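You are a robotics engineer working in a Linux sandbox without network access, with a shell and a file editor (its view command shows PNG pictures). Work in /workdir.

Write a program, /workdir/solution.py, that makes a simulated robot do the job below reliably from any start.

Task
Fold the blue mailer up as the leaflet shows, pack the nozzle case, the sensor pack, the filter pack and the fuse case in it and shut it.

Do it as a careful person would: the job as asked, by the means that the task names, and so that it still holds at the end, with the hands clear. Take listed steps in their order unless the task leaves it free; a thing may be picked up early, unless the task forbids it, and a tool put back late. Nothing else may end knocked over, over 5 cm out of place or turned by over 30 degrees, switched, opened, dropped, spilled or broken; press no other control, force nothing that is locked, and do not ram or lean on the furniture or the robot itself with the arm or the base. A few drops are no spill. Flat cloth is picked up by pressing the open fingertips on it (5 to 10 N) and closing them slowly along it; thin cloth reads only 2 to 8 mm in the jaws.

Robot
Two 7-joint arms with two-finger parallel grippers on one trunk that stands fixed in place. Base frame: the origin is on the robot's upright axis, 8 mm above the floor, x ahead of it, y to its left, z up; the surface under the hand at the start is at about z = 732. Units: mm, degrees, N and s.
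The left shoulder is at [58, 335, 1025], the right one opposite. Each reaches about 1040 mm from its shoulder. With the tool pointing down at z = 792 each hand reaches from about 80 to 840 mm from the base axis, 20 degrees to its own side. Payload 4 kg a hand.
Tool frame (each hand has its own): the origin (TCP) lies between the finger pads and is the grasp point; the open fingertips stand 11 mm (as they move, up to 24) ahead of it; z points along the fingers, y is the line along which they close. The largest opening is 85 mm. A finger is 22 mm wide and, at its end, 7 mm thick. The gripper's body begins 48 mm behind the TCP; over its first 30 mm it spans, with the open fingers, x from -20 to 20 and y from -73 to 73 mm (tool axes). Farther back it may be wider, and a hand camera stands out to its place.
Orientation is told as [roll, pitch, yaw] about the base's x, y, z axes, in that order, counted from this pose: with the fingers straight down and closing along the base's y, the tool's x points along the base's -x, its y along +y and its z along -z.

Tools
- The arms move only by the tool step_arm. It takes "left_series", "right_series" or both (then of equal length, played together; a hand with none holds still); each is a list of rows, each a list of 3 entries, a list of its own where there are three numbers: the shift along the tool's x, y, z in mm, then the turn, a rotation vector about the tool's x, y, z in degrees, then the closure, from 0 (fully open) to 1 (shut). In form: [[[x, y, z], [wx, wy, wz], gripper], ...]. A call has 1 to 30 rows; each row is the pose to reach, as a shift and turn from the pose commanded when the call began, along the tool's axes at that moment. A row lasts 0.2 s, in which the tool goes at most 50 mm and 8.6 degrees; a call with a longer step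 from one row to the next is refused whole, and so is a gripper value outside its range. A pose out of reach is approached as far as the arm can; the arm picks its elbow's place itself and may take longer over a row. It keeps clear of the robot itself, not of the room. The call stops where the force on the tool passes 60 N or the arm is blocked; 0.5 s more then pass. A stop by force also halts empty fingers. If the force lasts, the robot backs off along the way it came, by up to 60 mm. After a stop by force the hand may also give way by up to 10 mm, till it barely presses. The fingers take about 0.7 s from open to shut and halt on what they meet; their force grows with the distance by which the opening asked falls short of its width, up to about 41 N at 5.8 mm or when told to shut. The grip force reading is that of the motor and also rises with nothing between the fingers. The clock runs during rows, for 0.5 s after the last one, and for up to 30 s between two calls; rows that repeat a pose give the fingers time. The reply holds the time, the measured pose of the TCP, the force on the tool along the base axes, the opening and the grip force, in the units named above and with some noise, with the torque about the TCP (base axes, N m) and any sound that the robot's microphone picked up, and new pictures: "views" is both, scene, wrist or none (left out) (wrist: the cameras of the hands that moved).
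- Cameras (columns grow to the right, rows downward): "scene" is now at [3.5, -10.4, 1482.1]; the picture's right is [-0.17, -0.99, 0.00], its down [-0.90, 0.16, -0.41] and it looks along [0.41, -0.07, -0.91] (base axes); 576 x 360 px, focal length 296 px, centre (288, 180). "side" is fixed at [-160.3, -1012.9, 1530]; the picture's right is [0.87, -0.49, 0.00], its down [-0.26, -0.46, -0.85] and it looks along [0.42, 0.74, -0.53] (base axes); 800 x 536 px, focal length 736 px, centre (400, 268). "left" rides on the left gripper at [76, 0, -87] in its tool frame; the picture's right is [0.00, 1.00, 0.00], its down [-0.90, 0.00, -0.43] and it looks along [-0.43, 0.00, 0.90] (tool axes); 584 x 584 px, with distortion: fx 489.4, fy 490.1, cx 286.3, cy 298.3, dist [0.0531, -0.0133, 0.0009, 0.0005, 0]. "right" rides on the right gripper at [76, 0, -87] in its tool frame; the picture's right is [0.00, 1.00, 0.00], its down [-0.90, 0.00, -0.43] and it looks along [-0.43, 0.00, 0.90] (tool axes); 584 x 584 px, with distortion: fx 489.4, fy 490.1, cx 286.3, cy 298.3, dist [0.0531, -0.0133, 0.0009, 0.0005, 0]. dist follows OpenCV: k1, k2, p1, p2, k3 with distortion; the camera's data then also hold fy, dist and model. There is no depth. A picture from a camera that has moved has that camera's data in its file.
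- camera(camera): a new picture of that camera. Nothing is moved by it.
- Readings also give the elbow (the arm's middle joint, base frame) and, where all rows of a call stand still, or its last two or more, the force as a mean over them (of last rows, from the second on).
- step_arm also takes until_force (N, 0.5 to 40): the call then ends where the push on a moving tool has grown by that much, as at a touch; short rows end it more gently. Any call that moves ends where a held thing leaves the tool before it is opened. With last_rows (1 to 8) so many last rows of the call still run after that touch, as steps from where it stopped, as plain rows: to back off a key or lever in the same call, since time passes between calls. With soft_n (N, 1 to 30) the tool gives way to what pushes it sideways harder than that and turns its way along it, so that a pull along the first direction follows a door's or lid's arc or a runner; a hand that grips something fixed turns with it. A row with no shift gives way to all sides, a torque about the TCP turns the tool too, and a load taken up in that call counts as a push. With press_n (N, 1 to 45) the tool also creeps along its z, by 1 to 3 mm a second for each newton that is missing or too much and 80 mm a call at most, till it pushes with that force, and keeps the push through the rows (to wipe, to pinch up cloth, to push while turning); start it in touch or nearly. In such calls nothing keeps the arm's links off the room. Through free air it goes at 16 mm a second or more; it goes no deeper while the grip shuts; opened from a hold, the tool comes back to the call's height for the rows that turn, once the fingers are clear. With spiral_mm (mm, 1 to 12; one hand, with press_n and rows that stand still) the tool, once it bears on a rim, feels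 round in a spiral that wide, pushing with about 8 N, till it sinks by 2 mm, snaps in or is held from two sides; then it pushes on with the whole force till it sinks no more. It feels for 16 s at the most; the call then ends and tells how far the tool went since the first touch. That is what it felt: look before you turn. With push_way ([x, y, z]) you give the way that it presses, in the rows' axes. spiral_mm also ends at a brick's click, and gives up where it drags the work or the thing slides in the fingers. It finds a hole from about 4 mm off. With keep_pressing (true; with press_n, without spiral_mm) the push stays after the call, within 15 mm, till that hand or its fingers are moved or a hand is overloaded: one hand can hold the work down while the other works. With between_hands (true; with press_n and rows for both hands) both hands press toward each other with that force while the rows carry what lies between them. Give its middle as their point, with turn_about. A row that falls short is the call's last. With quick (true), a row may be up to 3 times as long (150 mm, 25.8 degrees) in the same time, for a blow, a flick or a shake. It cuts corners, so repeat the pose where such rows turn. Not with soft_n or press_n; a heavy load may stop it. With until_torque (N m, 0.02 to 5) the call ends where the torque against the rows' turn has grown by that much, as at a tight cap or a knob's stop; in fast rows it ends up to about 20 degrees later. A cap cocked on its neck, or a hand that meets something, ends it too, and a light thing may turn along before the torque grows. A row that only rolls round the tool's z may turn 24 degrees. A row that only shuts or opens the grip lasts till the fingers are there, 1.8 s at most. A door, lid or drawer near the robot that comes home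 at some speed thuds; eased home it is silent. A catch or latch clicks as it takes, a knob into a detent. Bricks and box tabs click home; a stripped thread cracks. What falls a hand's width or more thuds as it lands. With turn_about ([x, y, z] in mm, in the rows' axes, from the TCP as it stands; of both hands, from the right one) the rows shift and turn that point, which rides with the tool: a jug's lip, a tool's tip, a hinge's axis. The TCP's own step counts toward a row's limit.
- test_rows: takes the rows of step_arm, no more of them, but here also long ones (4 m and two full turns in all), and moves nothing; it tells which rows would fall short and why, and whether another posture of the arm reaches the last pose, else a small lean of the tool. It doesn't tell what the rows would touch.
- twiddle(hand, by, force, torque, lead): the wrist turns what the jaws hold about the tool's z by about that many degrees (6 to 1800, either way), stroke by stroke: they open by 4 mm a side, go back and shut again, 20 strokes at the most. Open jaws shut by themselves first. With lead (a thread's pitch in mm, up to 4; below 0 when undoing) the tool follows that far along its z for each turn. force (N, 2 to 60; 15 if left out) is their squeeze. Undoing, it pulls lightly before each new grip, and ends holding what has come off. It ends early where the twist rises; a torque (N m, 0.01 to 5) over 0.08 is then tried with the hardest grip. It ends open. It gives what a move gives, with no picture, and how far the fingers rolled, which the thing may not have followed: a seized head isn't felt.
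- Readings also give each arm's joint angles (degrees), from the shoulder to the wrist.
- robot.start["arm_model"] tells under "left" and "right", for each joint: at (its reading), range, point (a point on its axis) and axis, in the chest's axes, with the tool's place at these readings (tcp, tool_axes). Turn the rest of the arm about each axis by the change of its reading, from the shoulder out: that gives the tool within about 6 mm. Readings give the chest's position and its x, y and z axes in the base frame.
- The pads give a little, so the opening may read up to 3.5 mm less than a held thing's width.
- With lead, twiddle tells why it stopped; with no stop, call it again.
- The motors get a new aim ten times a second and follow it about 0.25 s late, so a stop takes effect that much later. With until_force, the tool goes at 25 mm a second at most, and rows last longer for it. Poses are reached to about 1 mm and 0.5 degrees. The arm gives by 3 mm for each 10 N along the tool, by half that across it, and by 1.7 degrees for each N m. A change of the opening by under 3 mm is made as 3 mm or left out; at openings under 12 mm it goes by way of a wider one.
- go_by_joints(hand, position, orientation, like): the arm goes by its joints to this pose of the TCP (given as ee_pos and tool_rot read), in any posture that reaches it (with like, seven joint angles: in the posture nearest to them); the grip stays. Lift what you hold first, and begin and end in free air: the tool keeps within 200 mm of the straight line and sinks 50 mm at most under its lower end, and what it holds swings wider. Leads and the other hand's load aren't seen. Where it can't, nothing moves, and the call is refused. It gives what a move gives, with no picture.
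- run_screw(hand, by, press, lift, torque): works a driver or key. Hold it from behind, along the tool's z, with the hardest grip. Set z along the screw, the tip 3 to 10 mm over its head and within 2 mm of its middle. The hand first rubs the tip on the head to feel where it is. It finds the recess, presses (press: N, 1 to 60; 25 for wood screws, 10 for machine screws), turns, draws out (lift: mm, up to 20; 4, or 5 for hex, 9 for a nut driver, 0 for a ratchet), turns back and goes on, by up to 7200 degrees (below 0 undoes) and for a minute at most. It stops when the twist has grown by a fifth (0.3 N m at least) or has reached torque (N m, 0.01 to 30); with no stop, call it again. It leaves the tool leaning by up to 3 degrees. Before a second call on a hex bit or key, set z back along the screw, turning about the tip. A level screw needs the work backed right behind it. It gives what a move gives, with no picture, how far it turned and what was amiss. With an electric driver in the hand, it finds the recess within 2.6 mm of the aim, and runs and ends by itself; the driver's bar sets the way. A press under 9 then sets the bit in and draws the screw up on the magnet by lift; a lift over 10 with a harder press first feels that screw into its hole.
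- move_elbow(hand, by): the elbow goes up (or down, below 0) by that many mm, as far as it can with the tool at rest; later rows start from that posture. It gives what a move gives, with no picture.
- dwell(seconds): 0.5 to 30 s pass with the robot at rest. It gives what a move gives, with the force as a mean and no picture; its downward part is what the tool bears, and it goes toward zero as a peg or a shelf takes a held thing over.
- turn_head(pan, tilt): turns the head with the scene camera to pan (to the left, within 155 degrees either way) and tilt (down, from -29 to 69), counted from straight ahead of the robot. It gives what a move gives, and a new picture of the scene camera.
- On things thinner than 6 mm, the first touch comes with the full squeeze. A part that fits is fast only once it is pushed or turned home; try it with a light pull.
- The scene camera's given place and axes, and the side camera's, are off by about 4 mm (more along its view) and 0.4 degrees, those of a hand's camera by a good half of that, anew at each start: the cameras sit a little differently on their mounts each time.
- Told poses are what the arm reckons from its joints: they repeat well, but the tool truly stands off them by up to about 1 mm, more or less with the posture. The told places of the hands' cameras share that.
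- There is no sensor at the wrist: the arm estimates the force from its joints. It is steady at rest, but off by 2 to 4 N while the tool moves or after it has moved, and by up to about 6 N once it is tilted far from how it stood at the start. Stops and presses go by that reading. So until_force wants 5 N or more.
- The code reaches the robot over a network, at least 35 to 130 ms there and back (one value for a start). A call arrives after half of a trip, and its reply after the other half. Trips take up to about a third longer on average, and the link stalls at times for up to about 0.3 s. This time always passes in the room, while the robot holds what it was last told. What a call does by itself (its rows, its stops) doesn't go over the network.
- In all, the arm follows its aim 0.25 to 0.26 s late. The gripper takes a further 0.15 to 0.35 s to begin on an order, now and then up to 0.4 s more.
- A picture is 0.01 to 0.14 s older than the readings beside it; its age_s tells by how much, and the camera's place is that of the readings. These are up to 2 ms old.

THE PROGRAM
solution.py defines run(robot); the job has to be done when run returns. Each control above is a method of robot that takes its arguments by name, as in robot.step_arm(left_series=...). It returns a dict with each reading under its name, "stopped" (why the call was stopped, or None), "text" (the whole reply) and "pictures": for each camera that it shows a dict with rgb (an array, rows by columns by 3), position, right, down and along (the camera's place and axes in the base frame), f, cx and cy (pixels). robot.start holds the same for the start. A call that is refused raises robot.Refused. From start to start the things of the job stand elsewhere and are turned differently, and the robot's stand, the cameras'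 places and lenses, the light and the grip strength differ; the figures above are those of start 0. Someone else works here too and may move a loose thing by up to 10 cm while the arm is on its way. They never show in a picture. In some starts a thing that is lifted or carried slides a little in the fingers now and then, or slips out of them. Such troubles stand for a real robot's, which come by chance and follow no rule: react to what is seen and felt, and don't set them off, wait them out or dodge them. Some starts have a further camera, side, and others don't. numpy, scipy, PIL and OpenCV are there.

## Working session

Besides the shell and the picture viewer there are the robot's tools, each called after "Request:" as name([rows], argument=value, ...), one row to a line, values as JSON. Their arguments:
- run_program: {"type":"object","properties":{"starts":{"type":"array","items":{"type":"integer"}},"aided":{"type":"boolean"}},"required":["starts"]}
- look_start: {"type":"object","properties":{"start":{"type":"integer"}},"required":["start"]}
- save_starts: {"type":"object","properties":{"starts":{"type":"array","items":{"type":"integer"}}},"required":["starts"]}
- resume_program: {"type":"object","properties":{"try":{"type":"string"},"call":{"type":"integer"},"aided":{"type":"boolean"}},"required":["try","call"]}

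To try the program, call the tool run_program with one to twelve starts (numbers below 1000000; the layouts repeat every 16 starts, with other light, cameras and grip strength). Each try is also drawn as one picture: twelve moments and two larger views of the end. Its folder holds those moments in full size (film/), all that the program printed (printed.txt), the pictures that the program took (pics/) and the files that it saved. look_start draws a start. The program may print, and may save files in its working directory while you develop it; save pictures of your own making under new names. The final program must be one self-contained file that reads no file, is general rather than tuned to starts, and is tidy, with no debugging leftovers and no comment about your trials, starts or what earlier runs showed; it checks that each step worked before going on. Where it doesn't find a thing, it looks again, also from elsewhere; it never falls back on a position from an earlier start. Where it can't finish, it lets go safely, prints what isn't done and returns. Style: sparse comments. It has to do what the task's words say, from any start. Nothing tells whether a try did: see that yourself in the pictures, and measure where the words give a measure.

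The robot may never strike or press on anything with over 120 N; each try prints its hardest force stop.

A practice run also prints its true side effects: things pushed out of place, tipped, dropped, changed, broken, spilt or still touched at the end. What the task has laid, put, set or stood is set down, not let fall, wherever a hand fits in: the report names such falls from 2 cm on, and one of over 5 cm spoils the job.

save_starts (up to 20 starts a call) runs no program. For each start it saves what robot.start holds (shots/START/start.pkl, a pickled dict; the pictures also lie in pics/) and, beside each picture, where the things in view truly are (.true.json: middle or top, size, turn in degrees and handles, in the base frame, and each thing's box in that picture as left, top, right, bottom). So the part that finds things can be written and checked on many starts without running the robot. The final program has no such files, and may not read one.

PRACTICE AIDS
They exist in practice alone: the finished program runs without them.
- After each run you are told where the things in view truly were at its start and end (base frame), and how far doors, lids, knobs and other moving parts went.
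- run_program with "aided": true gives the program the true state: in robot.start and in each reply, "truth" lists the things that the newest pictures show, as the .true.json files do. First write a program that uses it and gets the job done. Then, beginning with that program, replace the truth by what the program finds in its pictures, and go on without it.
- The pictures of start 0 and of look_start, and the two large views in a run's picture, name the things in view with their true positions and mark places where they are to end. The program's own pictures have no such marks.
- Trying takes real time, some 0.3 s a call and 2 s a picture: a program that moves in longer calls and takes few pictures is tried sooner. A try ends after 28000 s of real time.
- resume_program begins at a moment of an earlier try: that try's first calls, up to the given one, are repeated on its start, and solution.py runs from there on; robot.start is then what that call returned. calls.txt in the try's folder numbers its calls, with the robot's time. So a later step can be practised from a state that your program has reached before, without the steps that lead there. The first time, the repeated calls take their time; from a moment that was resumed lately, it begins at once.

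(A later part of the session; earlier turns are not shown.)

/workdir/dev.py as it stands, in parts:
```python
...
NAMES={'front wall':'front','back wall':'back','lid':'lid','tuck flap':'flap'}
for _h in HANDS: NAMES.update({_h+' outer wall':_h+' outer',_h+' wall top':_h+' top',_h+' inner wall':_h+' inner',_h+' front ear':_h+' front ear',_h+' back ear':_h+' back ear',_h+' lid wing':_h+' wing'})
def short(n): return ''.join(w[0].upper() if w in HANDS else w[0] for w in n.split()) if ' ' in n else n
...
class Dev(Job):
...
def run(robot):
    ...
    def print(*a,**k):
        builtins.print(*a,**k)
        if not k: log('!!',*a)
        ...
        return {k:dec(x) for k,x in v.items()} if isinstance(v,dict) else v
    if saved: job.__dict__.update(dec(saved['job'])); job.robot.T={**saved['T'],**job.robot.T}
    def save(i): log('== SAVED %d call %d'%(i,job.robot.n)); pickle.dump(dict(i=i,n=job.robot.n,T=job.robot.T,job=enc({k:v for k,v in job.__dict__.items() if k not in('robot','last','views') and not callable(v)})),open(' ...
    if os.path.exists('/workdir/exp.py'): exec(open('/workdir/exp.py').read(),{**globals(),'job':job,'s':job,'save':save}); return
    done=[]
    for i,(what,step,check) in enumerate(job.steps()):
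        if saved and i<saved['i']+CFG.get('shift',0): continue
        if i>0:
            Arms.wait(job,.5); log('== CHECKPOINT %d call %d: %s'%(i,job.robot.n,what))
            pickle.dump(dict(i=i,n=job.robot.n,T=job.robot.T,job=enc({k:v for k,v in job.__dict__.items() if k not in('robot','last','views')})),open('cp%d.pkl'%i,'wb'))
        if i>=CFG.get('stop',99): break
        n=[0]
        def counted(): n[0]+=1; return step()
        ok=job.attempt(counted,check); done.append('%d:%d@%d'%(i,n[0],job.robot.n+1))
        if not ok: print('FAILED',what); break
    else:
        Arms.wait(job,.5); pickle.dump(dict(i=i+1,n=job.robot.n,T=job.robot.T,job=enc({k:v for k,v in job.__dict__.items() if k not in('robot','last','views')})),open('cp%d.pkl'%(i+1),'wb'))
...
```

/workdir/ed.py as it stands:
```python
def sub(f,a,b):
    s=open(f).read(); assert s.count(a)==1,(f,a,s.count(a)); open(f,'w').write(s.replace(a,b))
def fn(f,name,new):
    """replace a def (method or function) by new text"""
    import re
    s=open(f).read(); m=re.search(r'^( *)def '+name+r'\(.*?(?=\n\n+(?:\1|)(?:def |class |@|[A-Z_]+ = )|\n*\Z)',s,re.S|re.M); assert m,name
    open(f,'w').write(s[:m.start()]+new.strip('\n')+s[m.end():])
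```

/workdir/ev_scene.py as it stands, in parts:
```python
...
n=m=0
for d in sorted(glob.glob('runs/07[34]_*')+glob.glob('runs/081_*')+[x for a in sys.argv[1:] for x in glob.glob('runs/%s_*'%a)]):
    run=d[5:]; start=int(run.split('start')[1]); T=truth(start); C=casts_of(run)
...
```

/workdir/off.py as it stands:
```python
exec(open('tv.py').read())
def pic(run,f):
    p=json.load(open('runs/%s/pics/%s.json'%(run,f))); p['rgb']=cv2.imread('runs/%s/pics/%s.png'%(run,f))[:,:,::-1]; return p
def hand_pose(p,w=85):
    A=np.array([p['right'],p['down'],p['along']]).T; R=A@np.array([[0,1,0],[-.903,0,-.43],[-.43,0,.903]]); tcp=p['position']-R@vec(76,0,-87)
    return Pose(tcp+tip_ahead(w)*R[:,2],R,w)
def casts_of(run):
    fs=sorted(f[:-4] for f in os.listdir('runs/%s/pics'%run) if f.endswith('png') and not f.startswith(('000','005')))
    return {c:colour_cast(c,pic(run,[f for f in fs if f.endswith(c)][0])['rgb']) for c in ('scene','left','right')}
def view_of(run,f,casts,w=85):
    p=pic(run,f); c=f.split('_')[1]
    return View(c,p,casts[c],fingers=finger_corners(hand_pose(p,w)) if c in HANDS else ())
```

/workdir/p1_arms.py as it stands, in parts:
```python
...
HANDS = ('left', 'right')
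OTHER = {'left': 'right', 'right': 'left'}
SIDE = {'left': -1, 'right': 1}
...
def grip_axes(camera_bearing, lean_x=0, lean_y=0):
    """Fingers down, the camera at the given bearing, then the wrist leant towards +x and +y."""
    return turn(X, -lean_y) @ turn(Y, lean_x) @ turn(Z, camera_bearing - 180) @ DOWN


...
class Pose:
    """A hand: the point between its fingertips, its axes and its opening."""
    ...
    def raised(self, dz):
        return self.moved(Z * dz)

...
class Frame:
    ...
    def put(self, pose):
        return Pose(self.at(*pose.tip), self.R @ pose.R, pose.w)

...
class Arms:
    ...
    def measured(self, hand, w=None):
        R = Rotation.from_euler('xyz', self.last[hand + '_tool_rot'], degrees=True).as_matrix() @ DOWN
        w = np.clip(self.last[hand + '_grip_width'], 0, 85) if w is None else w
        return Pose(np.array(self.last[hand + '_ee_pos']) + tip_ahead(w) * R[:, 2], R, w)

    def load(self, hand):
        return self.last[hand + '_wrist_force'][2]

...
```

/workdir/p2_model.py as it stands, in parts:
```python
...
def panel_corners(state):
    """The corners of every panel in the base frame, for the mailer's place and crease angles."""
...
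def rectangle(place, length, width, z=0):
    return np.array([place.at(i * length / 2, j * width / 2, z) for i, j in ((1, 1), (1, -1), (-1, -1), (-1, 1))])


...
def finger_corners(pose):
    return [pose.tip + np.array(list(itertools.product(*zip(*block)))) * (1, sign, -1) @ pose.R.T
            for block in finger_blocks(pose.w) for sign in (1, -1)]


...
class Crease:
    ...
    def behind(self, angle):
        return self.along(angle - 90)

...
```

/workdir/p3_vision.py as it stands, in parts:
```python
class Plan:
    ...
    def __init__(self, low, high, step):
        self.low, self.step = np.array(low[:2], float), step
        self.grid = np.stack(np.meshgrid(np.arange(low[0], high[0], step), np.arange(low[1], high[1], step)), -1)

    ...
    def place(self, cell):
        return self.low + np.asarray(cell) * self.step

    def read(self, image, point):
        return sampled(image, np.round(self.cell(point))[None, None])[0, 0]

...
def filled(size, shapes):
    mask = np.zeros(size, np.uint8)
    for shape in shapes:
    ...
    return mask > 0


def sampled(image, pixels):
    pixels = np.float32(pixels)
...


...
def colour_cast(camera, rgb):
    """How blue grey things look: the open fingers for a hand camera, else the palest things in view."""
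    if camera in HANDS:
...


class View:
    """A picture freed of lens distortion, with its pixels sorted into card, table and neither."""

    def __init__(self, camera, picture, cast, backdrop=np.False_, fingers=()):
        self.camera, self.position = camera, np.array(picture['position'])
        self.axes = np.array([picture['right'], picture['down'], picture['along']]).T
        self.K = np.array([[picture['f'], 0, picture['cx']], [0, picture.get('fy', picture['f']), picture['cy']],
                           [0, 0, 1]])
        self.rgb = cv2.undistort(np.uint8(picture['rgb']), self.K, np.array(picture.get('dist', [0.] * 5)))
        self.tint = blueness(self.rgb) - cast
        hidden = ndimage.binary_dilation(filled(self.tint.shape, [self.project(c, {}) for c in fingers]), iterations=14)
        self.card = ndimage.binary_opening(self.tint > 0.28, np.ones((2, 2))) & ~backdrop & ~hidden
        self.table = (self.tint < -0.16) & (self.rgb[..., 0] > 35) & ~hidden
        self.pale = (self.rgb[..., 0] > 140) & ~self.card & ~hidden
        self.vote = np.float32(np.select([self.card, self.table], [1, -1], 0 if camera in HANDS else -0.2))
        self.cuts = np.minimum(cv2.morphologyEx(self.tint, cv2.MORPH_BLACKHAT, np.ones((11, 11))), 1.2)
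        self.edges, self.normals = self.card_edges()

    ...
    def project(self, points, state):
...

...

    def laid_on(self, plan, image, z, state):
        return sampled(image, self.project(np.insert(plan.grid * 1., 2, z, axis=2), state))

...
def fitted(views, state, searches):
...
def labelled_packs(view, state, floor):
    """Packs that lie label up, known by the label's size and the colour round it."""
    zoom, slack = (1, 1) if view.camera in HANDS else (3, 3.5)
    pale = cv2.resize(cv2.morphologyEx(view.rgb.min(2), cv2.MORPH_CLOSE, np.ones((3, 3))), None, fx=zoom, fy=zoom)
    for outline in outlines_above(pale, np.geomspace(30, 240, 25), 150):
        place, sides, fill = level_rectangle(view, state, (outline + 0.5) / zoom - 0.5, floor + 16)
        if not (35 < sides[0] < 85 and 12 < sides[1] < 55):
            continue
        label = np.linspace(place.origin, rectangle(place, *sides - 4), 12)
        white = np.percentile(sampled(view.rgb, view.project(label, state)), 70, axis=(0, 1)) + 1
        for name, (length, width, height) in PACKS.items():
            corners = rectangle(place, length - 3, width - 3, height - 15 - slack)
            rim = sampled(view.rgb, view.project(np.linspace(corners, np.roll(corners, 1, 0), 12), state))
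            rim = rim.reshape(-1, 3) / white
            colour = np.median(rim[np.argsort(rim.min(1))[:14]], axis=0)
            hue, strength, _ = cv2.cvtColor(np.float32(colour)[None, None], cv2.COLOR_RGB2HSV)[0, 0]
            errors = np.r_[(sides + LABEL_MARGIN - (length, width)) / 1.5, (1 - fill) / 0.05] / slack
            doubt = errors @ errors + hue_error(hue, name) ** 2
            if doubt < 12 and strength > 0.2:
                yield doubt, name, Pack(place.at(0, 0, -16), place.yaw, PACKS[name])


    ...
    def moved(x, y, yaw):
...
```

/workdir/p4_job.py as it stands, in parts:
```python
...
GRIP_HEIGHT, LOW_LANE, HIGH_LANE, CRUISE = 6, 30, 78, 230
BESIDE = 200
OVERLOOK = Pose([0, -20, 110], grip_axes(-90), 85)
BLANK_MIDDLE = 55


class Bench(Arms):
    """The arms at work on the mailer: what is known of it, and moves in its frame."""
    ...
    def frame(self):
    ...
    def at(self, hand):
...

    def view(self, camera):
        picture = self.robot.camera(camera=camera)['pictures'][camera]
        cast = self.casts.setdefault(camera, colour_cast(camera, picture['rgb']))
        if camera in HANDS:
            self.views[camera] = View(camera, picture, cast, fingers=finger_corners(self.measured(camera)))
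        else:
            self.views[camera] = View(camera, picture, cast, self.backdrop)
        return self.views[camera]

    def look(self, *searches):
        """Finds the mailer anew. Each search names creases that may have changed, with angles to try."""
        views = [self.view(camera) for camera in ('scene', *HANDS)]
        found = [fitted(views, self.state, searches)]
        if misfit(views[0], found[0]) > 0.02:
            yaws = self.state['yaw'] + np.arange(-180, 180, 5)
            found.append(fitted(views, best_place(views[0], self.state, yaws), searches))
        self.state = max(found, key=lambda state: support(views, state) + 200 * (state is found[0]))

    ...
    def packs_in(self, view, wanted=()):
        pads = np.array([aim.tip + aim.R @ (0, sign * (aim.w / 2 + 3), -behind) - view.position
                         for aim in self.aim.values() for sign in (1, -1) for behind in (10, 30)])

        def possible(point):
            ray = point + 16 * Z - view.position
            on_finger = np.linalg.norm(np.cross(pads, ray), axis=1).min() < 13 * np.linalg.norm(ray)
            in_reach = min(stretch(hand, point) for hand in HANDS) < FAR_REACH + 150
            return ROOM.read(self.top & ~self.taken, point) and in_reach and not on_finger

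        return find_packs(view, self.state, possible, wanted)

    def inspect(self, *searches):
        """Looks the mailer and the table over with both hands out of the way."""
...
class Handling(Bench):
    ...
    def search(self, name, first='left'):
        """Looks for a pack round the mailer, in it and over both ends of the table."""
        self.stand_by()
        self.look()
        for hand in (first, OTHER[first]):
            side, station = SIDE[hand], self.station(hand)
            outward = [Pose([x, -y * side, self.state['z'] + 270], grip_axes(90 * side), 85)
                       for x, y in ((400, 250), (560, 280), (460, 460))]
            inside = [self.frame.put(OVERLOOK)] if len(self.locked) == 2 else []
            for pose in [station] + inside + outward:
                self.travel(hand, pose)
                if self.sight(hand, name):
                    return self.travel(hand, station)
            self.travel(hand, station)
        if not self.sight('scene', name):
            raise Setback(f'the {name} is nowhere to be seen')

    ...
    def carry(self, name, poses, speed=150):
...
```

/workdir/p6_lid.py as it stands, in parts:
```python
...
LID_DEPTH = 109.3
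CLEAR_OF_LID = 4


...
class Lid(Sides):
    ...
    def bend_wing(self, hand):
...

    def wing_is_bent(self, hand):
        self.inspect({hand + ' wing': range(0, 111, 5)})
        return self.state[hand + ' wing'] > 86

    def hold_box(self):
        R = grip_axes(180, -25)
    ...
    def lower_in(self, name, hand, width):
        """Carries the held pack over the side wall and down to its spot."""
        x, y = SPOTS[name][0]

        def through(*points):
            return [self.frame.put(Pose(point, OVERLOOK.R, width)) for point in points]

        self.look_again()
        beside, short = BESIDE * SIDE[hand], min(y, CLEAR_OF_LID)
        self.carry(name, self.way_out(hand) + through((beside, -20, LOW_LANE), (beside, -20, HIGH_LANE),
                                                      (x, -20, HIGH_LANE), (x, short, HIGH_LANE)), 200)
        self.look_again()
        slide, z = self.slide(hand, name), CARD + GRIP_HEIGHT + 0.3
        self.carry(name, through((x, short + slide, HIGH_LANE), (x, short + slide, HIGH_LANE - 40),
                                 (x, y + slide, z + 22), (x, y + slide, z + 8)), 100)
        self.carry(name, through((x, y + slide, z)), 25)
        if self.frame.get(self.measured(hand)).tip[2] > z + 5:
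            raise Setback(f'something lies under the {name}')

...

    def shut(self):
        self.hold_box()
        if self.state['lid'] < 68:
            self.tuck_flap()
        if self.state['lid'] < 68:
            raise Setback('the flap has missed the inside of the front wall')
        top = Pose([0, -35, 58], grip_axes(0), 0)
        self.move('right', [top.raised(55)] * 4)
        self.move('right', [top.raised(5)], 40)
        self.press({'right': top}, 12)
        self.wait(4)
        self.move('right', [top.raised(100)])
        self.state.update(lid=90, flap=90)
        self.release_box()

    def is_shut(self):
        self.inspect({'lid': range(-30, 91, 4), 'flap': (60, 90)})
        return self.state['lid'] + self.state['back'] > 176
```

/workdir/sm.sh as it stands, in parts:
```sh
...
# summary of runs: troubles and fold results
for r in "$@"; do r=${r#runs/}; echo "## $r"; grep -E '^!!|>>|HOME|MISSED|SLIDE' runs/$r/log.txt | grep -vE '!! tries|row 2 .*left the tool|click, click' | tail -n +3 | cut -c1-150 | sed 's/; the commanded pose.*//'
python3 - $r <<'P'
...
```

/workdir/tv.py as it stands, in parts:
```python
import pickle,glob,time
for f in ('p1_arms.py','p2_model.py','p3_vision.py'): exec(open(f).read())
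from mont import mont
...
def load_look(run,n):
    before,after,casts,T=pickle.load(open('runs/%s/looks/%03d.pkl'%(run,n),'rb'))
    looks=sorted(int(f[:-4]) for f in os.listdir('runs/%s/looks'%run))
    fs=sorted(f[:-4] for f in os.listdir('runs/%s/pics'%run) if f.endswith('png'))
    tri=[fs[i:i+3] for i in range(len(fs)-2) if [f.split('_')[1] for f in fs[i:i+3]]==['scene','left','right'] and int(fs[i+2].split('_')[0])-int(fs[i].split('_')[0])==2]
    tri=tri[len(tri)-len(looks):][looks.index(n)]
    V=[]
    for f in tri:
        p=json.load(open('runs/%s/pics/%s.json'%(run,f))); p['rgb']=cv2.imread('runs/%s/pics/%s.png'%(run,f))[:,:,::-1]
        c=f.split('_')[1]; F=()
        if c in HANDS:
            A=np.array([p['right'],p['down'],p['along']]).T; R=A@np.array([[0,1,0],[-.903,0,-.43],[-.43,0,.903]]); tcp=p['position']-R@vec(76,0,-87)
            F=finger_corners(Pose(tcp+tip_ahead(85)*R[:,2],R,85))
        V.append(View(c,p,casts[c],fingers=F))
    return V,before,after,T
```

```bash
cd /workdir && cat > /tmp/t.py <<'EOF'
import pickle,numpy as np,collections
R=pickle.load(open('/tmp/lab.pkl','rb'))
def pick(L,s,t):
    P={}
    for c in sorted(L,key=lambda c:c['doubt']):
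        if c['doubt']<12 and c['s']>s and c['tint']<t and abs(c['p'][1])<520 and 250<c['p'][0]<790 and c['name'] not in P and all(np.linalg.norm(c['p']-o['p'])>20 for o in P.values()): P[c['name']]=c
    return P
known=collections.defaultdict(list)
for run,f,L in R:
    if not f.endswith('scene'):
        for n,c in pick(L,.2,.4).items(): known[run,n].append(c['p'])
for s in (.2,.15,.12,.1,.08):
    good=collections.Counter(); bad=[]
    for run,f,L in R:
        if f.endswith('scene'):
            for n,c in pick(L,s,.2).items():
                if np.linalg.norm(np.array(known[run,n])-c['p'],axis=1).min()<22: good[n[:3]]+=1
                else: bad.append((run,f,n,c))
    print(s,dict(good),len(bad),collections.Counter(b[2][:3] for b in bad))
    if s==.1:
        for run,f,n,c in bad[::3]: print('   ',run,f,n,c['p'].round(),'d %.1f hue %.0f s %.2f tint %.2f dark %.2f'%(c['doubt'],c['hue'],c['s'],c['tint'],c['dark']),c['white'].round())
EOF
python3 /tmp/t.py
```

```text
0.2 {'fus': 727, 'noz': 701, 'sen': 425, 'fil': 475} 382 Counter({'sen': 224, 'noz': 87, 'fus': 36, 'fil': 35})
0.15 {'fus': 732, 'noz': 700, 'sen': 429, 'fil': 669} 375 Counter({'sen': 213, 'noz': 98, 'fus': 39, 'fil': 25})
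0.12 {'fus': 732, 'noz': 701, 'sen': 429, 'fil': 701} 404 Counter({'sen': 229, 'noz': 103, 'fus': 45, 'fil': 27})
0.1 {'fus': 732, 'noz': 702, 'sen': 429, 'fil': 703} 429 Counter({'sen': 242, 'noz': 106, 'fus': 49, 'fil': 32})
    081_start96 023_scene nozzle case [ 642. -191.] d 9.9 hue 21 s 0.24 tint 0.03 dark 0.18 [136. 126. 129.]
    081_start96 033_scene nozzle case [529. 247.] d 3.3 hue 23 s 0.48 tint 0.03 dark 0.39 [184. 170. 174.]
    081_start96 116_scene nozzle case [ 659. -263.] d 10.4 hue 9 s 0.38 tint -0.24 dark 0.11 [156. 126. 105.]
    081_start96 160_scene nozzle case [ 669. -302.] d 4.0 hue 23 s 0.37 tint 0.03 dark 0.53 [225. 207. 212.]
    081_start96 203_scene nozzle case [ 593. -204.] d 10.8 hue 24 s 0.36 tint 0.03 dark 0.54 [207. 190. 195.]
    081_start96 362_scene sensor pack [390. 418.] d 11.2 hue 33 s 0.20 tint -0.08 dark 0.27 [131. 121. 121.]
    081_start96 502_scene nozzle case [556. 208.] d 5.6 hue 22 s 0.12 tint 0.03 dark 0.18 [196. 184. 187.]
    081_start97 080_scene sensor pack [ 776. -496.] d 5.3 hue 37 s 0.27 tint 0.00 dark 0.48 [197. 209. 204.]
    081_start97 123_scene sensor pack [ 602. -263.] d 6.9 hue 55 s 0.36 tint -0.26 dark 0.11 [125. 117.  97.]
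    081_start97 162_scene sensor pack [ 710. -249.] d 8.5 hue 37 s 0.24 tint 0.01 dark 0.48 [196. 209. 206.]
    081_start97 189_scene sensor pack [ 626. -259.] d 4.8 hue 44 s 0.22 tint -0.24 dark 0.14 [123. 115.  95.]
    081_start97 281_scene sensor pack [ 624. -257.] d 5.3 hue 40 s 0.25 tint -0.23 dark 0.13 [119. 113.  94.]
    081_start97 317_scene sensor pack [ 640. -260.] d 3.8 hue 48 s 0.28 tint -0.26 dark 0.13 [135. 128. 105.]
    081_start97 385_scene sensor pack [ 640. -257.] d 7.8 hue 36 s 0.16 tint -0.25 dark 0.16 [136. 128. 105.]
    081_start97 410_scene sensor pack [ 637. -264.] d 10.9 hue 71 s 0.17 tint -0.24 dark 0.16 [128. 121. 103.]
    081_start97 491_scene sensor pack [616. 343.] d 8.9 hue 34 s 0.29 tint 0.01 dark 0.40 [180. 191. 188.]
    081_start97 518_scene filter pack [ 643. -310.] d 10.7 hue 91 s 0.10 tint 0.01 dark 0.31 [137. 141. 140.]
    081_start98 352_scene nozzle case [ 753. -201.] d 5.9 hue 19 s 0.19 tint -0.60 dark 0.14 [147. 126.  74.]
    081_start98 392_scene sensor pack [ 627. -329.] d 5.1 hue 60 s 0.23 tint -0.02 dark 0.23 [146. 138. 132.]
    081_start98 405_scene sensor pack [634. 321.] d 5.1 hue 43 s 0.39 tint -0.12 dark 0.17 [105. 100.  91.]
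    081_start98 419_scene sensor pack [ 501. -194.] d 4.9 hue 45 s 0.12 tint -0.54 dark 0.77 [148. 129.  79.]
    081_start98 442_scene sensor pack [ 709. -283.] d 5.7 hue 56 s 0.19 tint -0.13 dark 0.24 [122. 115. 100.]
    081_start98 453_scene filter pack [484. -63.] d 11.0 hue 145 s 0.36 tint -0.03 dark 0.02 [65. 64. 60.]
    081_start98 464_scene sensor pack [ 625. -281.] d 3.0 hue 41 s 0.55 tint -0.38 dark 0.08 [135. 120.  83.]
    081_start98 479_scene filter pack [447. 122.] d 5.9 hue 125 s 0.30 tint -0.03 dark 0.31 [62. 61. 57.]
    081_start99 414_scene sensor pack [ 742. -432.] d 5.0 hue 44 s 0.17 tint -0.46 dark 0.72 [219. 180. 128.]
    081_start99 427_scene sensor pack [ 744. -431.] d 5.1 hue 45 s 0.14 tint -0.46 dark 0.73 [217. 179. 123.]
    081_start99 449_scene fuse case [672. 289.] d 6.4 hue 16 s 0.10 tint -0.26 dark 0.30 [183. 156. 126.]
    081_start99 453_scene sensor pack [744. 419.] d 7.1 hue 43 s 0.20 tint -0.54 dark 0.66 [196. 160. 106.]
    081_start99 466_scene sensor pack [ 744. -430.] d 5.9 hue 46 s 0.15 tint -0.47 dark 0.73 [218. 178. 125.]
    081_start99 480_scene nozzle case [672. 291.] d 2.3 hue 25 s 0.23 tint -0.27 dark 0.23 [163. 137. 114.]
    081_start99 487_scene sensor pack [650. 317.] d 8.3 hue 32 s 0.41 tint -0.02 dark 0.25 [145. 133. 133.]
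    081_start99 498_scene sensor pack [ 742. -434.] d 4.1 hue 45 s 0.16 tint -0.45 dark 0.73 [218. 180. 126.]
    081_start99 513_scene nozzle case [536. 279.] d 7.2 hue 40 s 0.42 tint -0.00 dark 0.37 [227. 207. 209.]
    081_start99 525_scene fuse case [709. 201.] d 10.0 hue 6 s 0.21 tint -0.34 dark 0.17 [206. 172. 133.]
    081_start100 387_scene sensor pack [443. 482.] d 6.6 hue 46 s 0.43 tint -0.02 dark 0.20 [116. 102.  99.]
    081_start100 399_scene sensor pack [ 625. -267.] d 6.1 hue 39 s 0.52 tint -0.35 dark 0.07 [131. 113.  87.]
    081_start100 427_scene sensor pack [ 623. -272.] d 4.1 hue 49 s 0.17 tint -0.30 dark 0.12 [138. 119.  91.]
    081_start100 440_scene sensor pack [ 626. -268.] d 10.7 hue 26 s 0.43 tint -0.33 dark 0.08 [138. 115.  88.]
    081_start100 462_scene sensor pack [ 383. -167.] d 6.5 hue 41 s 0.12 tint -0.44 dark 0.74 [190. 156. 115.]
    081_start100 472_scene sensor pack [ 623. -269.] d 5.0 hue 40 s 0.63 tint -0.32 dark 0.06 [124. 103.  79.]
    081_start100 473_scene fuse case [620. 348.] d 10.0 hue 14 s 0.12 tint 0.02 dark 0.23 [194. 189. 189.]
    081_start100 479_scene sensor pack [509. 233.] d 12.0 hue 42 s 0.10 tint -0.54 dark 0.19 [121.  95.  65.]
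    081_start100 500_scene nozzle case [652. 303.] d 4.3 hue 34 s 0.16 tint -0.27 dark 0.18 [134. 115.  88.]
    081_start101 158_scene sensor pack [ 633. -273.] d 9.7 hue 30 s 0.40 tint -0.25 dark 0.06 [130. 114.  95.]
    081_start101 281_scene sensor pack [428. 251.] d 7.0 hue 35 s 0.12 tint -0.46 dark 0.71 [116.  93.  71.]
    081_start101 388_scene sensor pack [ 634. -278.] d 9.8 hue 30 s 0.35 tint -0.24 dark 0.09 [118. 100.  84.]
    081_start101 420_scene fuse case [ 521. -329.] d 3.5 hue 16 s 0.42 tint -0.01 dark 0.22 [143. 133. 134.]
    081_start101 451_scene fuse case [657. 291.] d 9.4 hue 22 s 0.25 tint -0.22 dark 0.15 [109.  95.  83.]
    081_start101 464_scene nozzle case [654. 290.] d 3.4 hue 27 s 0.15 tint -0.22 dark 0.17 [99. 85. 73.]
    081_start101 484_scene fuse case [539. 289.] d 6.7 hue 342 s 0.10 tint 0.00 dark 0.08 [159. 151. 155.]
    081_start101 496_scene sensor pack [ 634. -287.] d 9.8 hue 31 s 0.53 tint -0.24 dark 0.07 [107.  94.  83.]
    081_start102 368_scene sensor pack [470. 309.] d 5.0 hue 52 s 0.24 tint 0.03 dark 0.19 [204. 217. 205.]
    081_start102 407_scene sensor pack [ 664. -224.] d 4.7 hue 52 s 0.11 tint -0.51 dark 0.19 [150. 130.  82.]
    081_start102 420_scene sensor pack [626. 323.] d 4.0 hue 41 s 0.24 tint 0.00 dark 0.22 [119. 124. 118.]
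    081_start102 435_scene sensor pack [557. 238.] d 7.8 hue 38 s 0.53 tint -0.07 dark 0.21 [161. 165. 154.]
    081_start102 458_scene sensor pack [560. 242.] d 4.5 hue 37 s 0.51 tint -0.02 dark 0.27 [135. 138. 131.]
    081_start102 481_scene sensor pack [559. 239.] d 4.9 hue 42 s 0.29 tint -0.11 dark 0.29 [143. 143. 132.]
    081_start102 488_scene sensor pack [ 465. -480.] d 11.3 hue 40 s 0.15 tint -0.52 dark 0.71 [166. 146.  96.]
    081_start102 499_scene sensor pack [553. 204.] d 2.4 hue 47 s 0.19 tint 0.01 dark 0.29 [120. 126. 121.]
    081_start102 514_scene fuse case [440. 129.] d 10.5 hue 348 s 0.13 tint -0.01 dark 0.42 [69. 72. 68.]
    081_start103 035_scene sensor pack [ 603. -374.] d 10.3 hue 29 s 0.15 tint -0.22 dark 0.09 [171. 152. 121.]
    081_start103 129_scene sensor pack [ 635. -273.] d 9.8 hue 32 s 0.49 tint -0.25 dark 0.06 [169. 158. 120.]
    081_start103 194_scene sensor pack [639. 327.] d 5.2 hue 48 s 0.31 tint -0.00 dark 0.18 [123. 126. 120.]
    081_start103 241_scene sensor pack [643. 328.] d 2.5 hue 45 s 0.36 tint -0.01 dark 0.17 [125. 126. 120.]
    081_start103 312_scene sensor pack [665. 304.] d 10.6 hue 48 s 0.22 tint -0.04 dark 0.21 [86. 87. 83.]
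    081_start103 348_scene sensor pack [ 629. -272.] d 5.9 hue 57 s 0.15 tint -0.25 dark 0.07 [154. 136. 103.]
    081_start103 371_scene nozzle case [356. 350.] d 11.4 hue 37 s 0.14 tint -0.02 dark 0.15 [139. 128. 121.]
    081_start103 405_scene sensor pack [631. 333.] d 7.1 hue 43 s 0.14 tint -0.12 dark 0.27 [128. 125. 118.]
    081_start103 441_scene sensor pack [ 706. -360.] d 6.0 hue 55 s 0.17 tint -0.09 dark 0.35 [194. 194. 176.]
    081_start103 455_scene sensor pack [631. 324.] d 4.5 hue 39 s 0.56 tint 0.00 dark 0.12 [122. 125. 120.]
    081_start103 478_scene sensor pack [630. 328.] d 5.9 hue 55 s 0.33 tint -0.04 dark 0.19 [123. 123. 117.]
    081_start103 489_scene sensor pack [631. 323.] d 7.7 hue 41 s 0.30 tint 0.00 dark 0.17 [124. 125. 121.]
    081_start103 506_scene sensor pack [472. 181.] d 5.1 hue 41 s 0.25 tint -0.05 dark 0.31 [84. 80. 73.]
    081_start103 527_scene sensor pack [ 626. -271.] d 4.9 hue 58 s 0.44 tint -0.30 dark 0.04 [159. 140. 102.]
    081_start104 127_scene sensor pack [ 746. -486.] d 6.6 hue 38 s 0.37 tint -0.02 dark 0.40 [206. 206. 205.]
    081_start104 349_scene filter pack [686. -36.] d 8.6 hue 208 s 0.12 tint 0.11 dark 0.67 [ 83.  90. 101.]
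    081_start104 432_scene sensor pack [478. -45.] d 10.1 hue 43 s 0.27 tint -0.10 dark 0.16 [158. 142.  96.]
    081_start104 447_scene sensor pack [ 644. -220.] d 11.7 hue 44 s 0.11 tint -0.39 dark 0.75 [171. 152. 116.]
    081_start104 463_scene sensor pack [653. 296.] d 10.4 hue 46 s 0.11 tint -0.07 dark 0.33 [121. 122. 120.]
    081_start104 483_scene nozzle case [ 434. -218.] d 5.9 hue 32 s 0.30 tint -0.03 dark 0.30 [119. 120. 116.]
    081_start104 518_scene sensor pack [ 643. -226.] d 5.0 hue 42 s 0.15 tint -0.38 dark 0.70 [172. 152. 116.]
    081_start104 545_scene sensor pack [ 631. -285.] d 5.1 hue 51 s 0.16 tint -0.26 dark 0.19 [134. 119.  97.]
    081_start104 550_scene sensor pack [ 631. -284.] d 4.6 hue 48 s 0.14 tint -0.25 dark 0.21 [139. 124.  98.]
    081_start104 556_scene fuse case [439.  53.] d 4.1 hue 7 s 0.53 tint -0.01 dark 0.22 [150. 146. 143.]
    081_start104 565_scene filter pack [446. 119.] d 2.8 hue 150 s 0.13 tint -0.00 dark 0.38 [79. 79. 80.]
    081_start105 152_scene filter pack [700. 338.] d 9.0 hue 93 s 0.11 tint -0.11 dark 0.17 [176. 170. 162.]
    081_start105 313_scene sensor pack [ 701. -291.] d 6.6 hue 45 s 0.12 tint -0.47 dark 0.73 [170. 146. 114.]
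    081_start105 390_scene sensor pack [744. 105.] d 5.4 hue 50 s 0.43 tint 0.09 dark 0.56 [139. 125. 158.]
    081_start105 399_scene nozzle case [703. 341.] d 9.0 hue 45 s 0.15 tint -0.12 dark 0.25 [185. 178. 182.]
    081_start105 421_scene fuse case [597. 198.] d 3.4 hue 8 s 0.15 tint 0.02 dark 0.08 [160. 161. 177.]
    081_start105 476_scene nozzle case [ 622. -324.] d 11.6 hue 0 s 0.45 tint -0.02 dark 0.13 [175. 173. 184.]
    081_start105 545_scene sensor pack [ 667. -266.] d 9.6 hue 32 s 0.33 tint -0.28 dark 0.13 [135. 119. 101.]
    081_start105 554_scene fuse case [572. 291.] d 7.3 hue 19 s 0.29 tint 0.02 dark 0.41 [170. 172. 185.]
    081_start105 563_scene fuse case [ 678. -314.] d 11.5 hue 355 s 0.10 tint 0.00 dark 0.19 [135. 134. 140.]
    081_start105 626_scene sensor pack [696. 286.] d 10.2 hue 41 s 0.11 tint -0.25 dark 0.17 [130. 117. 106.]
    081_start105 686_scene sensor pack [660. 331.] d 9.7 hue 38 s 0.32 tint 0.02 dark 0.52 [172. 174. 190.]
    081_start106 081_scene sensor pack [ 649. -270.] d 4.3 hue 57 s 0.31 tint -0.25 dark 0.04 [124. 111.  90.]
    081_start106 106_scene sensor pack [758. 475.] d 6.7 hue 45 s 0.14 tint -0.35 dark 0.54 [135. 115.  87.]
    081_start106 142_scene sensor pack [ 627. -270.] d 4.5 hue 53 s 0.37 tint -0.20 dark 0.03 [144. 131. 109.]
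    081_start106 165_scene sensor pack [ 625. -274.] d 3.9 hue 47 s 0.29 tint -0.19 dark 0.04 [135. 125. 110.]
    081_start106 193_scene sensor pack [691. 359.] d 6.7 hue 43 s 0.11 tint -0.40 dark 0.19 [129. 110.  79.]
    081_start106 265_scene sensor pack [ 301. -191.] d 5.1 hue 49 s 0.31 tint -0.04 dark 0.11 [168. 172. 151.]
    081_start106 301_scene sensor pack [ 622. -278.] d 5.6 hue 58 s 0.26 tint -0.18 dark 0.06 [132. 122.  97.]
    081_start106 342_scene sensor pack [ 631. -267.] d 4.2 hue 46 s 0.18 tint -0.21 dark 0.03 [133. 123.  97.]
    081_start106 356_scene nozzle case [564. 495.] d 7.3 hue 35 s 0.14 tint -0.46 dark 0.70 [127. 107.  73.]
    081_start106 371_scene sensor pack [ 301. -191.] d 6.0 hue 50 s 0.25 tint -0.04 dark 0.13 [166. 170. 150.]
    081_start106 387_scene filter pack [652. 308.] d 3.0 hue 112 s 0.10 tint -0.15 dark 0.18 [105.  94.  71.]
    081_start106 391_scene sensor pack [ 301. -191.] d 6.0 hue 43 s 0.24 tint -0.04 dark 0.14 [165. 170. 149.]
    081_start106 404_scene nozzle case [650. 308.] d 1.1 hue 24 s 0.18 tint -0.12 dark 0.17 [106.  90.  67.]
    081_start106 414_scene sensor pack [ 301. -192.] d 5.9 hue 59 s 0.30 tint -0.03 dark 0.10 [170. 173. 153.]
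    081_start106 425_scene sensor pack [ 301. -192.] d 5.1 hue 50 s 0.25 tint -0.04 dark 0.13 [166. 169. 150.]
    081_start106 435_scene sensor pack [514. 152.] d 3.6 hue 54 s 0.21 tint -0.10 dark 0.29 [111. 110.  99.]
    081_start106 439_scene sensor pack [475. 181.] d 9.8 hue 50 s 0.11 tint -0.07 dark 0.29 [86. 87. 77.]
    081_start106 448_scene filter pack [457. 195.] d 12.0 hue 188 s 0.13 tint -0.29 dark 0.35 [113.  97.  74.]
    081_start106 460_scene filter pack [760. 409.] d 11.2 hue 154 s 0.15 tint -0.35 dark 0.16 [147. 130.  99.]
    081_start107 076_scene sensor pack [ 618. -285.] d 5.5 hue 42 s 0.14 tint -0.26 dark 0.17 [128. 107.  94.]
    081_start107 115_scene sensor pack [ 637. -270.] d 7.5 hue 34 s 0.21 tint -0.28 dark 0.19 [132. 111.  95.]
    081_start107 189_scene sensor pack [ 612. -276.] d 11.8 hue 28 s 0.17 tint -0.23 dark 0.14 [135. 121. 106.]
    081_start107 234_scene nozzle case [550. 225.] d 3.2 hue 19 s 0.27 tint -0.10 dark 0.38 [151. 146. 146.]
    081_start107 310_scene sensor pack [ 781. -482.] d 11.0 hue 27 s 0.23 tint -0.00 dark 0.53 [239. 234. 238.]
    081_start107 366_scene nozzle case [506. 279.] d 3.0 hue 22 s 0.20 tint 0.01 dark 0.27 [206. 204. 207.]
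    081_start107 385_scene nozzle case [693. 296.] d 8.7 hue 17 s 0.25 tint 0.00 dark 0.28 [210. 207. 208.]
    081_start107 424_scene sensor pack [ 754. -481.] d 11.7 hue 28 s 0.24 tint 0.00 dark 0.48 [234. 230. 235.]
    081_start107 451_scene sensor pack [545. 233.] d 11.2 hue 27 s 0.11 tint -0.13 dark 0.32 [144. 136. 134.]
    081_start107 518_scene sensor pack [ 620. -269.] d 6.2 hue 58 s 0.13 tint -0.25 dark 0.25 [139. 119. 103.]
    081_start107 522_scene sensor pack [ 784. -491.] d 11.5 hue 26 s 0.19 tint 0.00 dark 0.54 [238. 232. 234.]
    081_start107 529_scene sensor pack [ 621. -269.] d 6.3 hue 41 s 0.27 tint -0.24 dark 0.22 [135. 116. 103.]
    081_start107 545_scene nozzle case [399.  50.] d 1.7 hue 12 s 0.46 tint -0.02 dark 0.32 [131. 129. 130.]
    081_start107 546_scene fuse case [377.   8.] d 10.2 hue 6 s 0.62 tint -0.05 dark 0.07 [161. 160. 157.]
    081_start107 559_scene nozzle case [399.  49.] d 1.8 hue 15 s 0.43 tint -0.04 dark 0.33 [132. 125. 128.]
    081_start107 560_scene nozzle case [399.  50.] d 3.1 hue 8 s 0.45 tint -0.03 dark 0.32 [132. 130. 131.]
    081_start107 567_scene filter pack [559. 206.] d 10.4 hue 201 s 0.22 tint -0.28 dark 0.51 [135. 110. 101.]
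    081_start107 573_scene sensor pack [627. 296.] d 8.3 hue 49 s 0.13 tint -0.02 dark 0.25 [119. 119. 118.]
    081_start107 581_scene nozzle case [399.  49.] d 3.3 hue 9 s 0.39 tint -0.03 dark 0.36 [135. 131. 132.]
    081_start107 587_scene nozzle case [399.  50.] d 1.3 hue 14 s 0.43 tint -0.02 dark 0.32 [133. 130. 132.]
    081_start107 595_scene nozzle case [399.  49.] d 2.1 hue 13 s 0.46 tint -0.04 dark 0.32 [134. 131. 134.]
    081_start107 601_scene nozzle case [399.  50.] d 1.5 hue 13 s 0.46 tint -0.02 dark 0.31 [132. 130. 131.]
    081_start107 602_scene fuse case [706.  47.] d 11.4 hue 27 s 0.28 tint 0.00 dark 0.34 [192. 191. 192.]
    081_start107 609_scene sensor pack [ 619. -274.] d 10.2 hue 30 s 0.25 tint -0.27 dark 0.22 [140. 121. 104.]
    081_start107 616_scene nozzle case [398.  50.] d 1.5 hue 14 s 0.49 tint -0.02 dark 0.28 [131. 129. 131.]
    081_start107 623_scene sensor pack [ 619. -273.] d 9.0 hue 35 s 0.28 tint -0.26 dark 0.23 [135. 117. 103.]
    081_start107 630_scene nozzle case [399.  50.] d 2.0 hue 12 s 0.45 tint -0.03 dark 0.33 [129. 126. 129.]
0.08 {'fus': 734, 'noz': 701, 'sen': 429, 'fil': 708} 460 Counter({'sen': 260, 'noz': 109, 'fus': 52, 'fil': 39})
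```

```bash
cd /workdir && cat > /tmp/t.py <<'EOF'
exec(open('off.py').read())
def rim_angle(views,state,wing):
    def plain(a):
        corners = panel_corners({**state, wing: a[0], 'lid': a[1]})[list(PANELS).index(wing)]
        rim = (corners[::2] + corners[1::2]) / 2
        return sum(sampled(v.cuts, v.project(np.linspace(rim[3:7], rim[4:8], 12), state)).mean() for v in views)
    best=max(itertools.product(range(60,121,2),state['lid']+np.arange(-3,4,1.5)),key=plain); return best[0],plain(best)
for d in sorted(glob.glob('runs/07[34]_*')):
    run=d[5:]; L=open(d+'/log.txt').read().split('\n')
    o=run
    for cp in (8,14):
        i=[k for k,l in enumerate(L) if 'CHECKPOINT %d '%cp in l]
        if not i: continue
        n=int([l for l in L[:i[0]] if 'LOOK' in l][-1].split()[1])
        try: V,b,a,T=load_look(run,n)
        except Exception as e: continue
        s=fitted(V,a,[{h+' wing':range(0,111,5)} for h in HANDS])
        o+=' | lid %.0f/%.0f'%(s['lid'],T['lid']['now'])
        for h in HANDS[:1 if cp==8 else 2]: o+=' %s true %.0f fit %+.0f rim %+.0f(%.1f)'%(h[0],t:=T[h+' lid wing']['now'],s[h+' wing']-t,(r:=rim_angle(V[1:],s,h+' wing'))[0]-t,r[1])
    print(o)
EOF
python3 /tmp/t.py
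```

```text
073_start0 | lid -27/-28 l true 85 fit +5 rim -1(0.8) | lid -28/-28 l true 85 fit +3 rim -1(0.7) r true 89 fit +2 rim +1(0.5)
073_start1 | lid -28/-28 l true 88 fit +6 rim -2(0.7) | lid -31/-31 l true 88 fit +3 rim -4(0.6) r true 83 fit +3 rim +1(0.7)
073_start10 | lid -26/-27 l true 88 fit +3 rim -0(0.5) | lid -29/-29 l true 88 fit +2 rim -0(0.6) r true 90 fit +2 rim +0(0.5)
073_start11 | lid -27/-27 l true 85 fit +5 rim -1(0.6) | lid -31/-31 l true 85 fit +3 rim -3(0.7) r true 87 fit +2 rim -1(0.6)
073_start14
073_start2 | lid -29/-29 l true 83 fit +2 rim -1(0.6) | lid -32/-32 l true 83 fit +2 rim +1(0.7) r true 89 fit +2 rim +1(0.4)
073_start4 | lid -27/-27 l true 82 fit +2 rim -2(0.8) | lid -31/-31 l true 82 fit +3 rim +2(0.9) r true 87 fit +4 rim +1(0.6)
073_start5 | lid -25/-26 l true 86 fit +6 rim -2(0.6) | lid -29/-29 l true 86 fit +3 rim -4(0.6) r true 88 fit +4 rim -0(0.4)
073_start6 | lid -26/-27 l true 85 fit +5 rim -1(0.7) | lid -30/-30 l true 85 fit +2 rim -1(0.7) r true 88 fit +3 rim -0(0.6)
073_start7 | lid -23/-24 l true 87 fit +5 rim -1(0.5) | lid -28/-29 l true 87 fit +3 rim -1(0.6) r true 83 fit +3 rim +1(0.5)
073_start8 | lid -25/-25 l true 83 fit +9 rim +1(0.8) | lid -30/-30 l true 83 fit +6 rim +1(0.8) r true 89 fit +3 rim -1(0.5)
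073_start9 | lid -23/-24 l true 86 fit +7 rim -2(0.5) | lid -29/-29 l true 86 fit +4 rim -0(0.6) r true 87 fit +3 rim +1(0.5)
074_start1 | lid -26/-26 l true 89 fit +7 rim -1(0.6) | lid -29/-29 l true 89 fit +4 rim -1(0.7) r true 95 fit +3 rim -1(0.4)
074_start12 | lid -27/-28 l true 94 fit +4 rim -2(0.4) | lid -31/-31 l true 94 fit +2 rim +0(0.4) r true 95 fit +2 rim +1(0.4)
074_start13 | lid -27/-27 l true 94 fit +5 rim +0(0.5) | lid -29/-29 l true 93 fit +3 rim -3(0.5) r true 96 fit +0 rim -2(0.4)
074_start14 | lid -23/-24 l true 96 fit +5 rim -2(0.5) | lid -29/-29 l true 96 fit +1 rim -4(0.4) r true 97 fit +2 rim -1(0.4)
074_start15 | lid -23/-24 l true 88 fit +7 rim -0(0.5) | lid -29/-29 l true 88 fit +2 rim -0(0.5) r true 90 fit +1 rim -0(0.3)
074_start3 | lid -24/-24 l true 92 fit +5 rim +2(0.4) | lid -29/-29 l true 92 fit +3 rim -2(0.5) r true 96 fit +3 rim -0(0.4)
074_start4 | lid -24/-27 l true 92 fit +5 rim -2(0.6) | lid -30/-30 l true 92 fit +1 rim -2(0.6) r true 92 fit +4 rim +0(0.5)
074_start9 | lid -24/-25 l true 93 fit +5 rim -3(0.5) | lid -28/-28 l true 93 fit +3 rim -5(0.5) r true 93 fit +2 rim +1(0.4)
```

```bash
cd /workdir && cat > /tmp/e.py <<'EOF'
import sys; sys.path.insert(0,'/workdir')
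from ed import sub, fn
v='p3_vision.py'; j='p4_job.py'; l='p6_lid.py'
sub(v,"""    zoom, slack = (1, 1) if view.camera in HANDS else (3, 3.5)
""","""    zoom, slack, faintest, bluest = (1, 1, 0.2, 0.45) if view.camera in HANDS else (3, 3.5, 0.14, 0.2)
""")
sub(v,"""        label = np.linspace(place.origin, rectangle(place, *sides - 4), 12)
        white = np.percentile(sampled(view.rgb, view.project(label, state)), 70, axis=(0, 1)) + 1
""","""        label = view.project(np.linspace(place.origin, rectangle(place, *sides - 4), 12), state)
        if np.median(sampled(view.tint, label)) > bluest:
            continue
        white = np.percentile(sampled(view.rgb, label), 70, axis=(0, 1)) + 1
""")
sub(v,"if doubt < 12 and strength > 0.2:","if doubt < 12 and strength > faintest:")
sub(v,"""    def __init__(self, camera, picture, cast, backdrop=np.False_, fingers=()):
        self.camera, self.position = camera, np.array(picture['position'])
""","""    def __init__(self, camera, picture, cast, hands, backdrop):
        self.camera, self.position, self.hands = camera, np.array(picture['position']), hands
""")
sub(v,"""        hidden = ndimage.binary_dilation(filled(self.tint.shape, [self.project(c, {}) for c in fingers]), iterations=14)
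""","""        fingers = [self.project(block, {}) for block in finger_corners(hands[camera])] if camera in HANDS else []
        hidden = ndimage.binary_dilation(filled(self.tint.shape, fingers), iterations=14)
""")
sub(v,"""    def laid_on(self""",'''    def on_hand(self, point):
        """Whether a gripper is seen where the point would be."""
        margin, length = (9, 35) if self.camera in HANDS else (48, 300)
        parts = np.array([pose.tip + pose.R @ (0, sign * (pose.w / 2 + 3), -behind) - self.position
                          for pose in self.hands.values() for sign in (1, -1) for behind in range(10, length, 10)])
        ray = point - self.position
        return np.linalg.norm(np.cross(parts, ray), axis=1).min() < margin * np.linalg.norm(ray)

    def laid_on(self''')
fn(j,'view',"""
    def view(self, camera):
        picture = self.robot.camera(camera=camera)['pictures'][camera]
        cast = self.casts.setdefault(camera, colour_cast(camera, picture['rgb']))
        hands = {hand: self.measured(hand) for hand in HANDS}
        self.views[camera] = View(camera, picture, cast, hands, np.False_ if camera in HANDS else self.backdrop)
        return self.views[camera]
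""")
sub(j,"""        pads = np.array([aim.tip + aim.R @ (0, sign * (aim.w / 2 + 3), -behind) - view.position
                         for aim in self.aim.values() for sign in (1, -1) for behind in (10, 30)])

        def possible(point):
            ray = point + 16 * Z - view.position
            on_finger = np.linalg.norm(np.cross(pads, ray), axis=1).min() < 13 * np.linalg.norm(ray)
""","""        def possible(point):
""")
sub(j,"and in_reach and not on_finger","and in_reach and not view.on_hand(point + 16 * Z)")
sub(j,"""            outward = [Pose([x, -y * side, self.state['z'] + 270], grip_axes(90 * side), 85)
                       for x, y in ((400, 250), (560, 280), (460, 460))]
""","""            outward = [Pose([x, -y * side, self.state['z'] + 270], grip_axes(bearing * side, lean), 85)
                       for x, y, bearing, lean in LOOKOUTS]
""")
sub(j,"BLANK_MIDDLE = 55\n","""BLANK_MIDDLE = 55
# Where a hand looks for packs: how far ahead and aside, the bearing of its camera and its lean.
LOOKOUTS = ((540, 240, -90, -22), (400, 250, 90, 0), (560, 280, 90, 0), (540, 240, 90, -22), (460, 460, 90, 0))
""")
sub(j,"""            yaws = self.state['yaw'] + np.arange(-180, 180, 5)
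""","""            # The erected box looks much the same from behind.
            yaws = self.state['yaw'] + (np.arange(-75, 76, 5) if len(self.locked) == 2 else np.arange(-180, 180, 5))
""")
fn(j,'way_out','''
    def lane(self, hand, x):
        """Leads a held pack from beside the box to above it, passing in front of the wing."""
        beside = BESIDE * SIDE[hand]
        return [self.frame.put(Pose([along, OVERLOOK.tip[1], height], OVERLOOK.R, self.aim[hand].w))
                for along, height in ((beside, LOW_LANE), (beside, HIGH_LANE), (x, HIGH_LANE))]

    def way_out(self, hand):
        """Leads a held pack to just above the open table, over the mailer's walls if need be."""
        now, (x, y, _) = self.aim[hand], self.at(hand).tip
        low = now.raised(self.state['z'] + LOW_LANE - now.tip[2])
        if not self.state['front'] or abs(now.tip[1] - self.state['y']) > BESIDE - 5:
            return [low]
        if self.locked and abs(y) < 57:
            above = Pose(self.frame.at(x, min(y, CLEAR_OF_LID), HIGH_LANE), now.R, now.w)
            return [max(low, now, key=lambda pose: pose.tip[2]), above] + self.lane(hand, x)[::-1]
        beside = low.moved(Y * (self.state['y'] - BESIDE * SIDE[hand] - now.tip[1]))
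        return [low.raised(HIGH_LANE - LOW_LANE), beside.raised(HIGH_LANE - LOW_LANE), beside]
''')
sub(l,"CLEAR_OF_LID = 4\n","")
sub(j,"BESIDE = 200\n","BESIDE, CLEAR_OF_LID = 200, 4\n")
sub(l,"""        beside, short = BESIDE * SIDE[hand], min(y, CLEAR_OF_LID)
        self.carry(name, self.way_out(hand) + through((beside, -20, LOW_LANE), (beside, -20, HIGH_LANE),
                                                      (x, -20, HIGH_LANE), (x, short, HIGH_LANE)), 200)
""","""        short = min(y, CLEAR_OF_LID)
        self.carry(name, self.way_out(hand) + self.lane(hand, x) + through((x, short, HIGH_LANE)), 200)
""")
sub(l,".tip[2] > z + 5:",".tip[2] > z + 12:")
fn(l,'wing_is_bent',"""
    def wing_is_bent(self, hand):
        self.inspect(*({side + ' wing': range(0, 111, 5)} for side in (hand, OTHER[hand])))
        return self.state[hand + ' wing'] > 88
""")
sub(l,"""    def shut(self):
        self.hold_box()
""","""    def shut(self):
        for hand in HANDS:
            if self.state['lid'] < 20 and not self.wing_is_bent(hand):
                self.bend_wing(hand)
                self.inspect()
        self.hold_box()
""")
sub(l,"'flap': (60, 90)})","'flap': (45, 60, 90)})")
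EOF
python3 /tmp/e.py && python3 lint.py | grep -v "unused local"; sed -i "s/View(c,p,casts\[c\],fingers=F)/View(c,p,casts[c],{c:F},np.False_)/; s/F=finger_corners(Pose(tcp+tip_ahead(85)\*R\[:,2\],R,85))/F=Pose(tcp+tip_ahead(85)*R[:,2],R,85)/" tv.py; sed -i "s/View(c,p,casts\[c\],fingers=.*/View(c,p,casts[c],{c:hand_pose(p,w)} if c in HANDS else {},np.False_)/" off.py; grep -n "View(" tv.py off.py p[1-9]*.py; ./b.sh 1
```

```text
unused globals set()
undefined self. set()
unused attrs set()
long 0 lines 1601
tv.py:23:        V.append(View(c,p,casts[c],{c:F},np.False_))
off.py:12:    return View(c,p,casts[c],{c:hand_pose(p,w)} if c in HANDS else {},np.False_)
p4_job.py:55:        self.views[camera] = View(camera, picture, cast, hands, np.False_ if camera in HANDS else self.backdrop)
```

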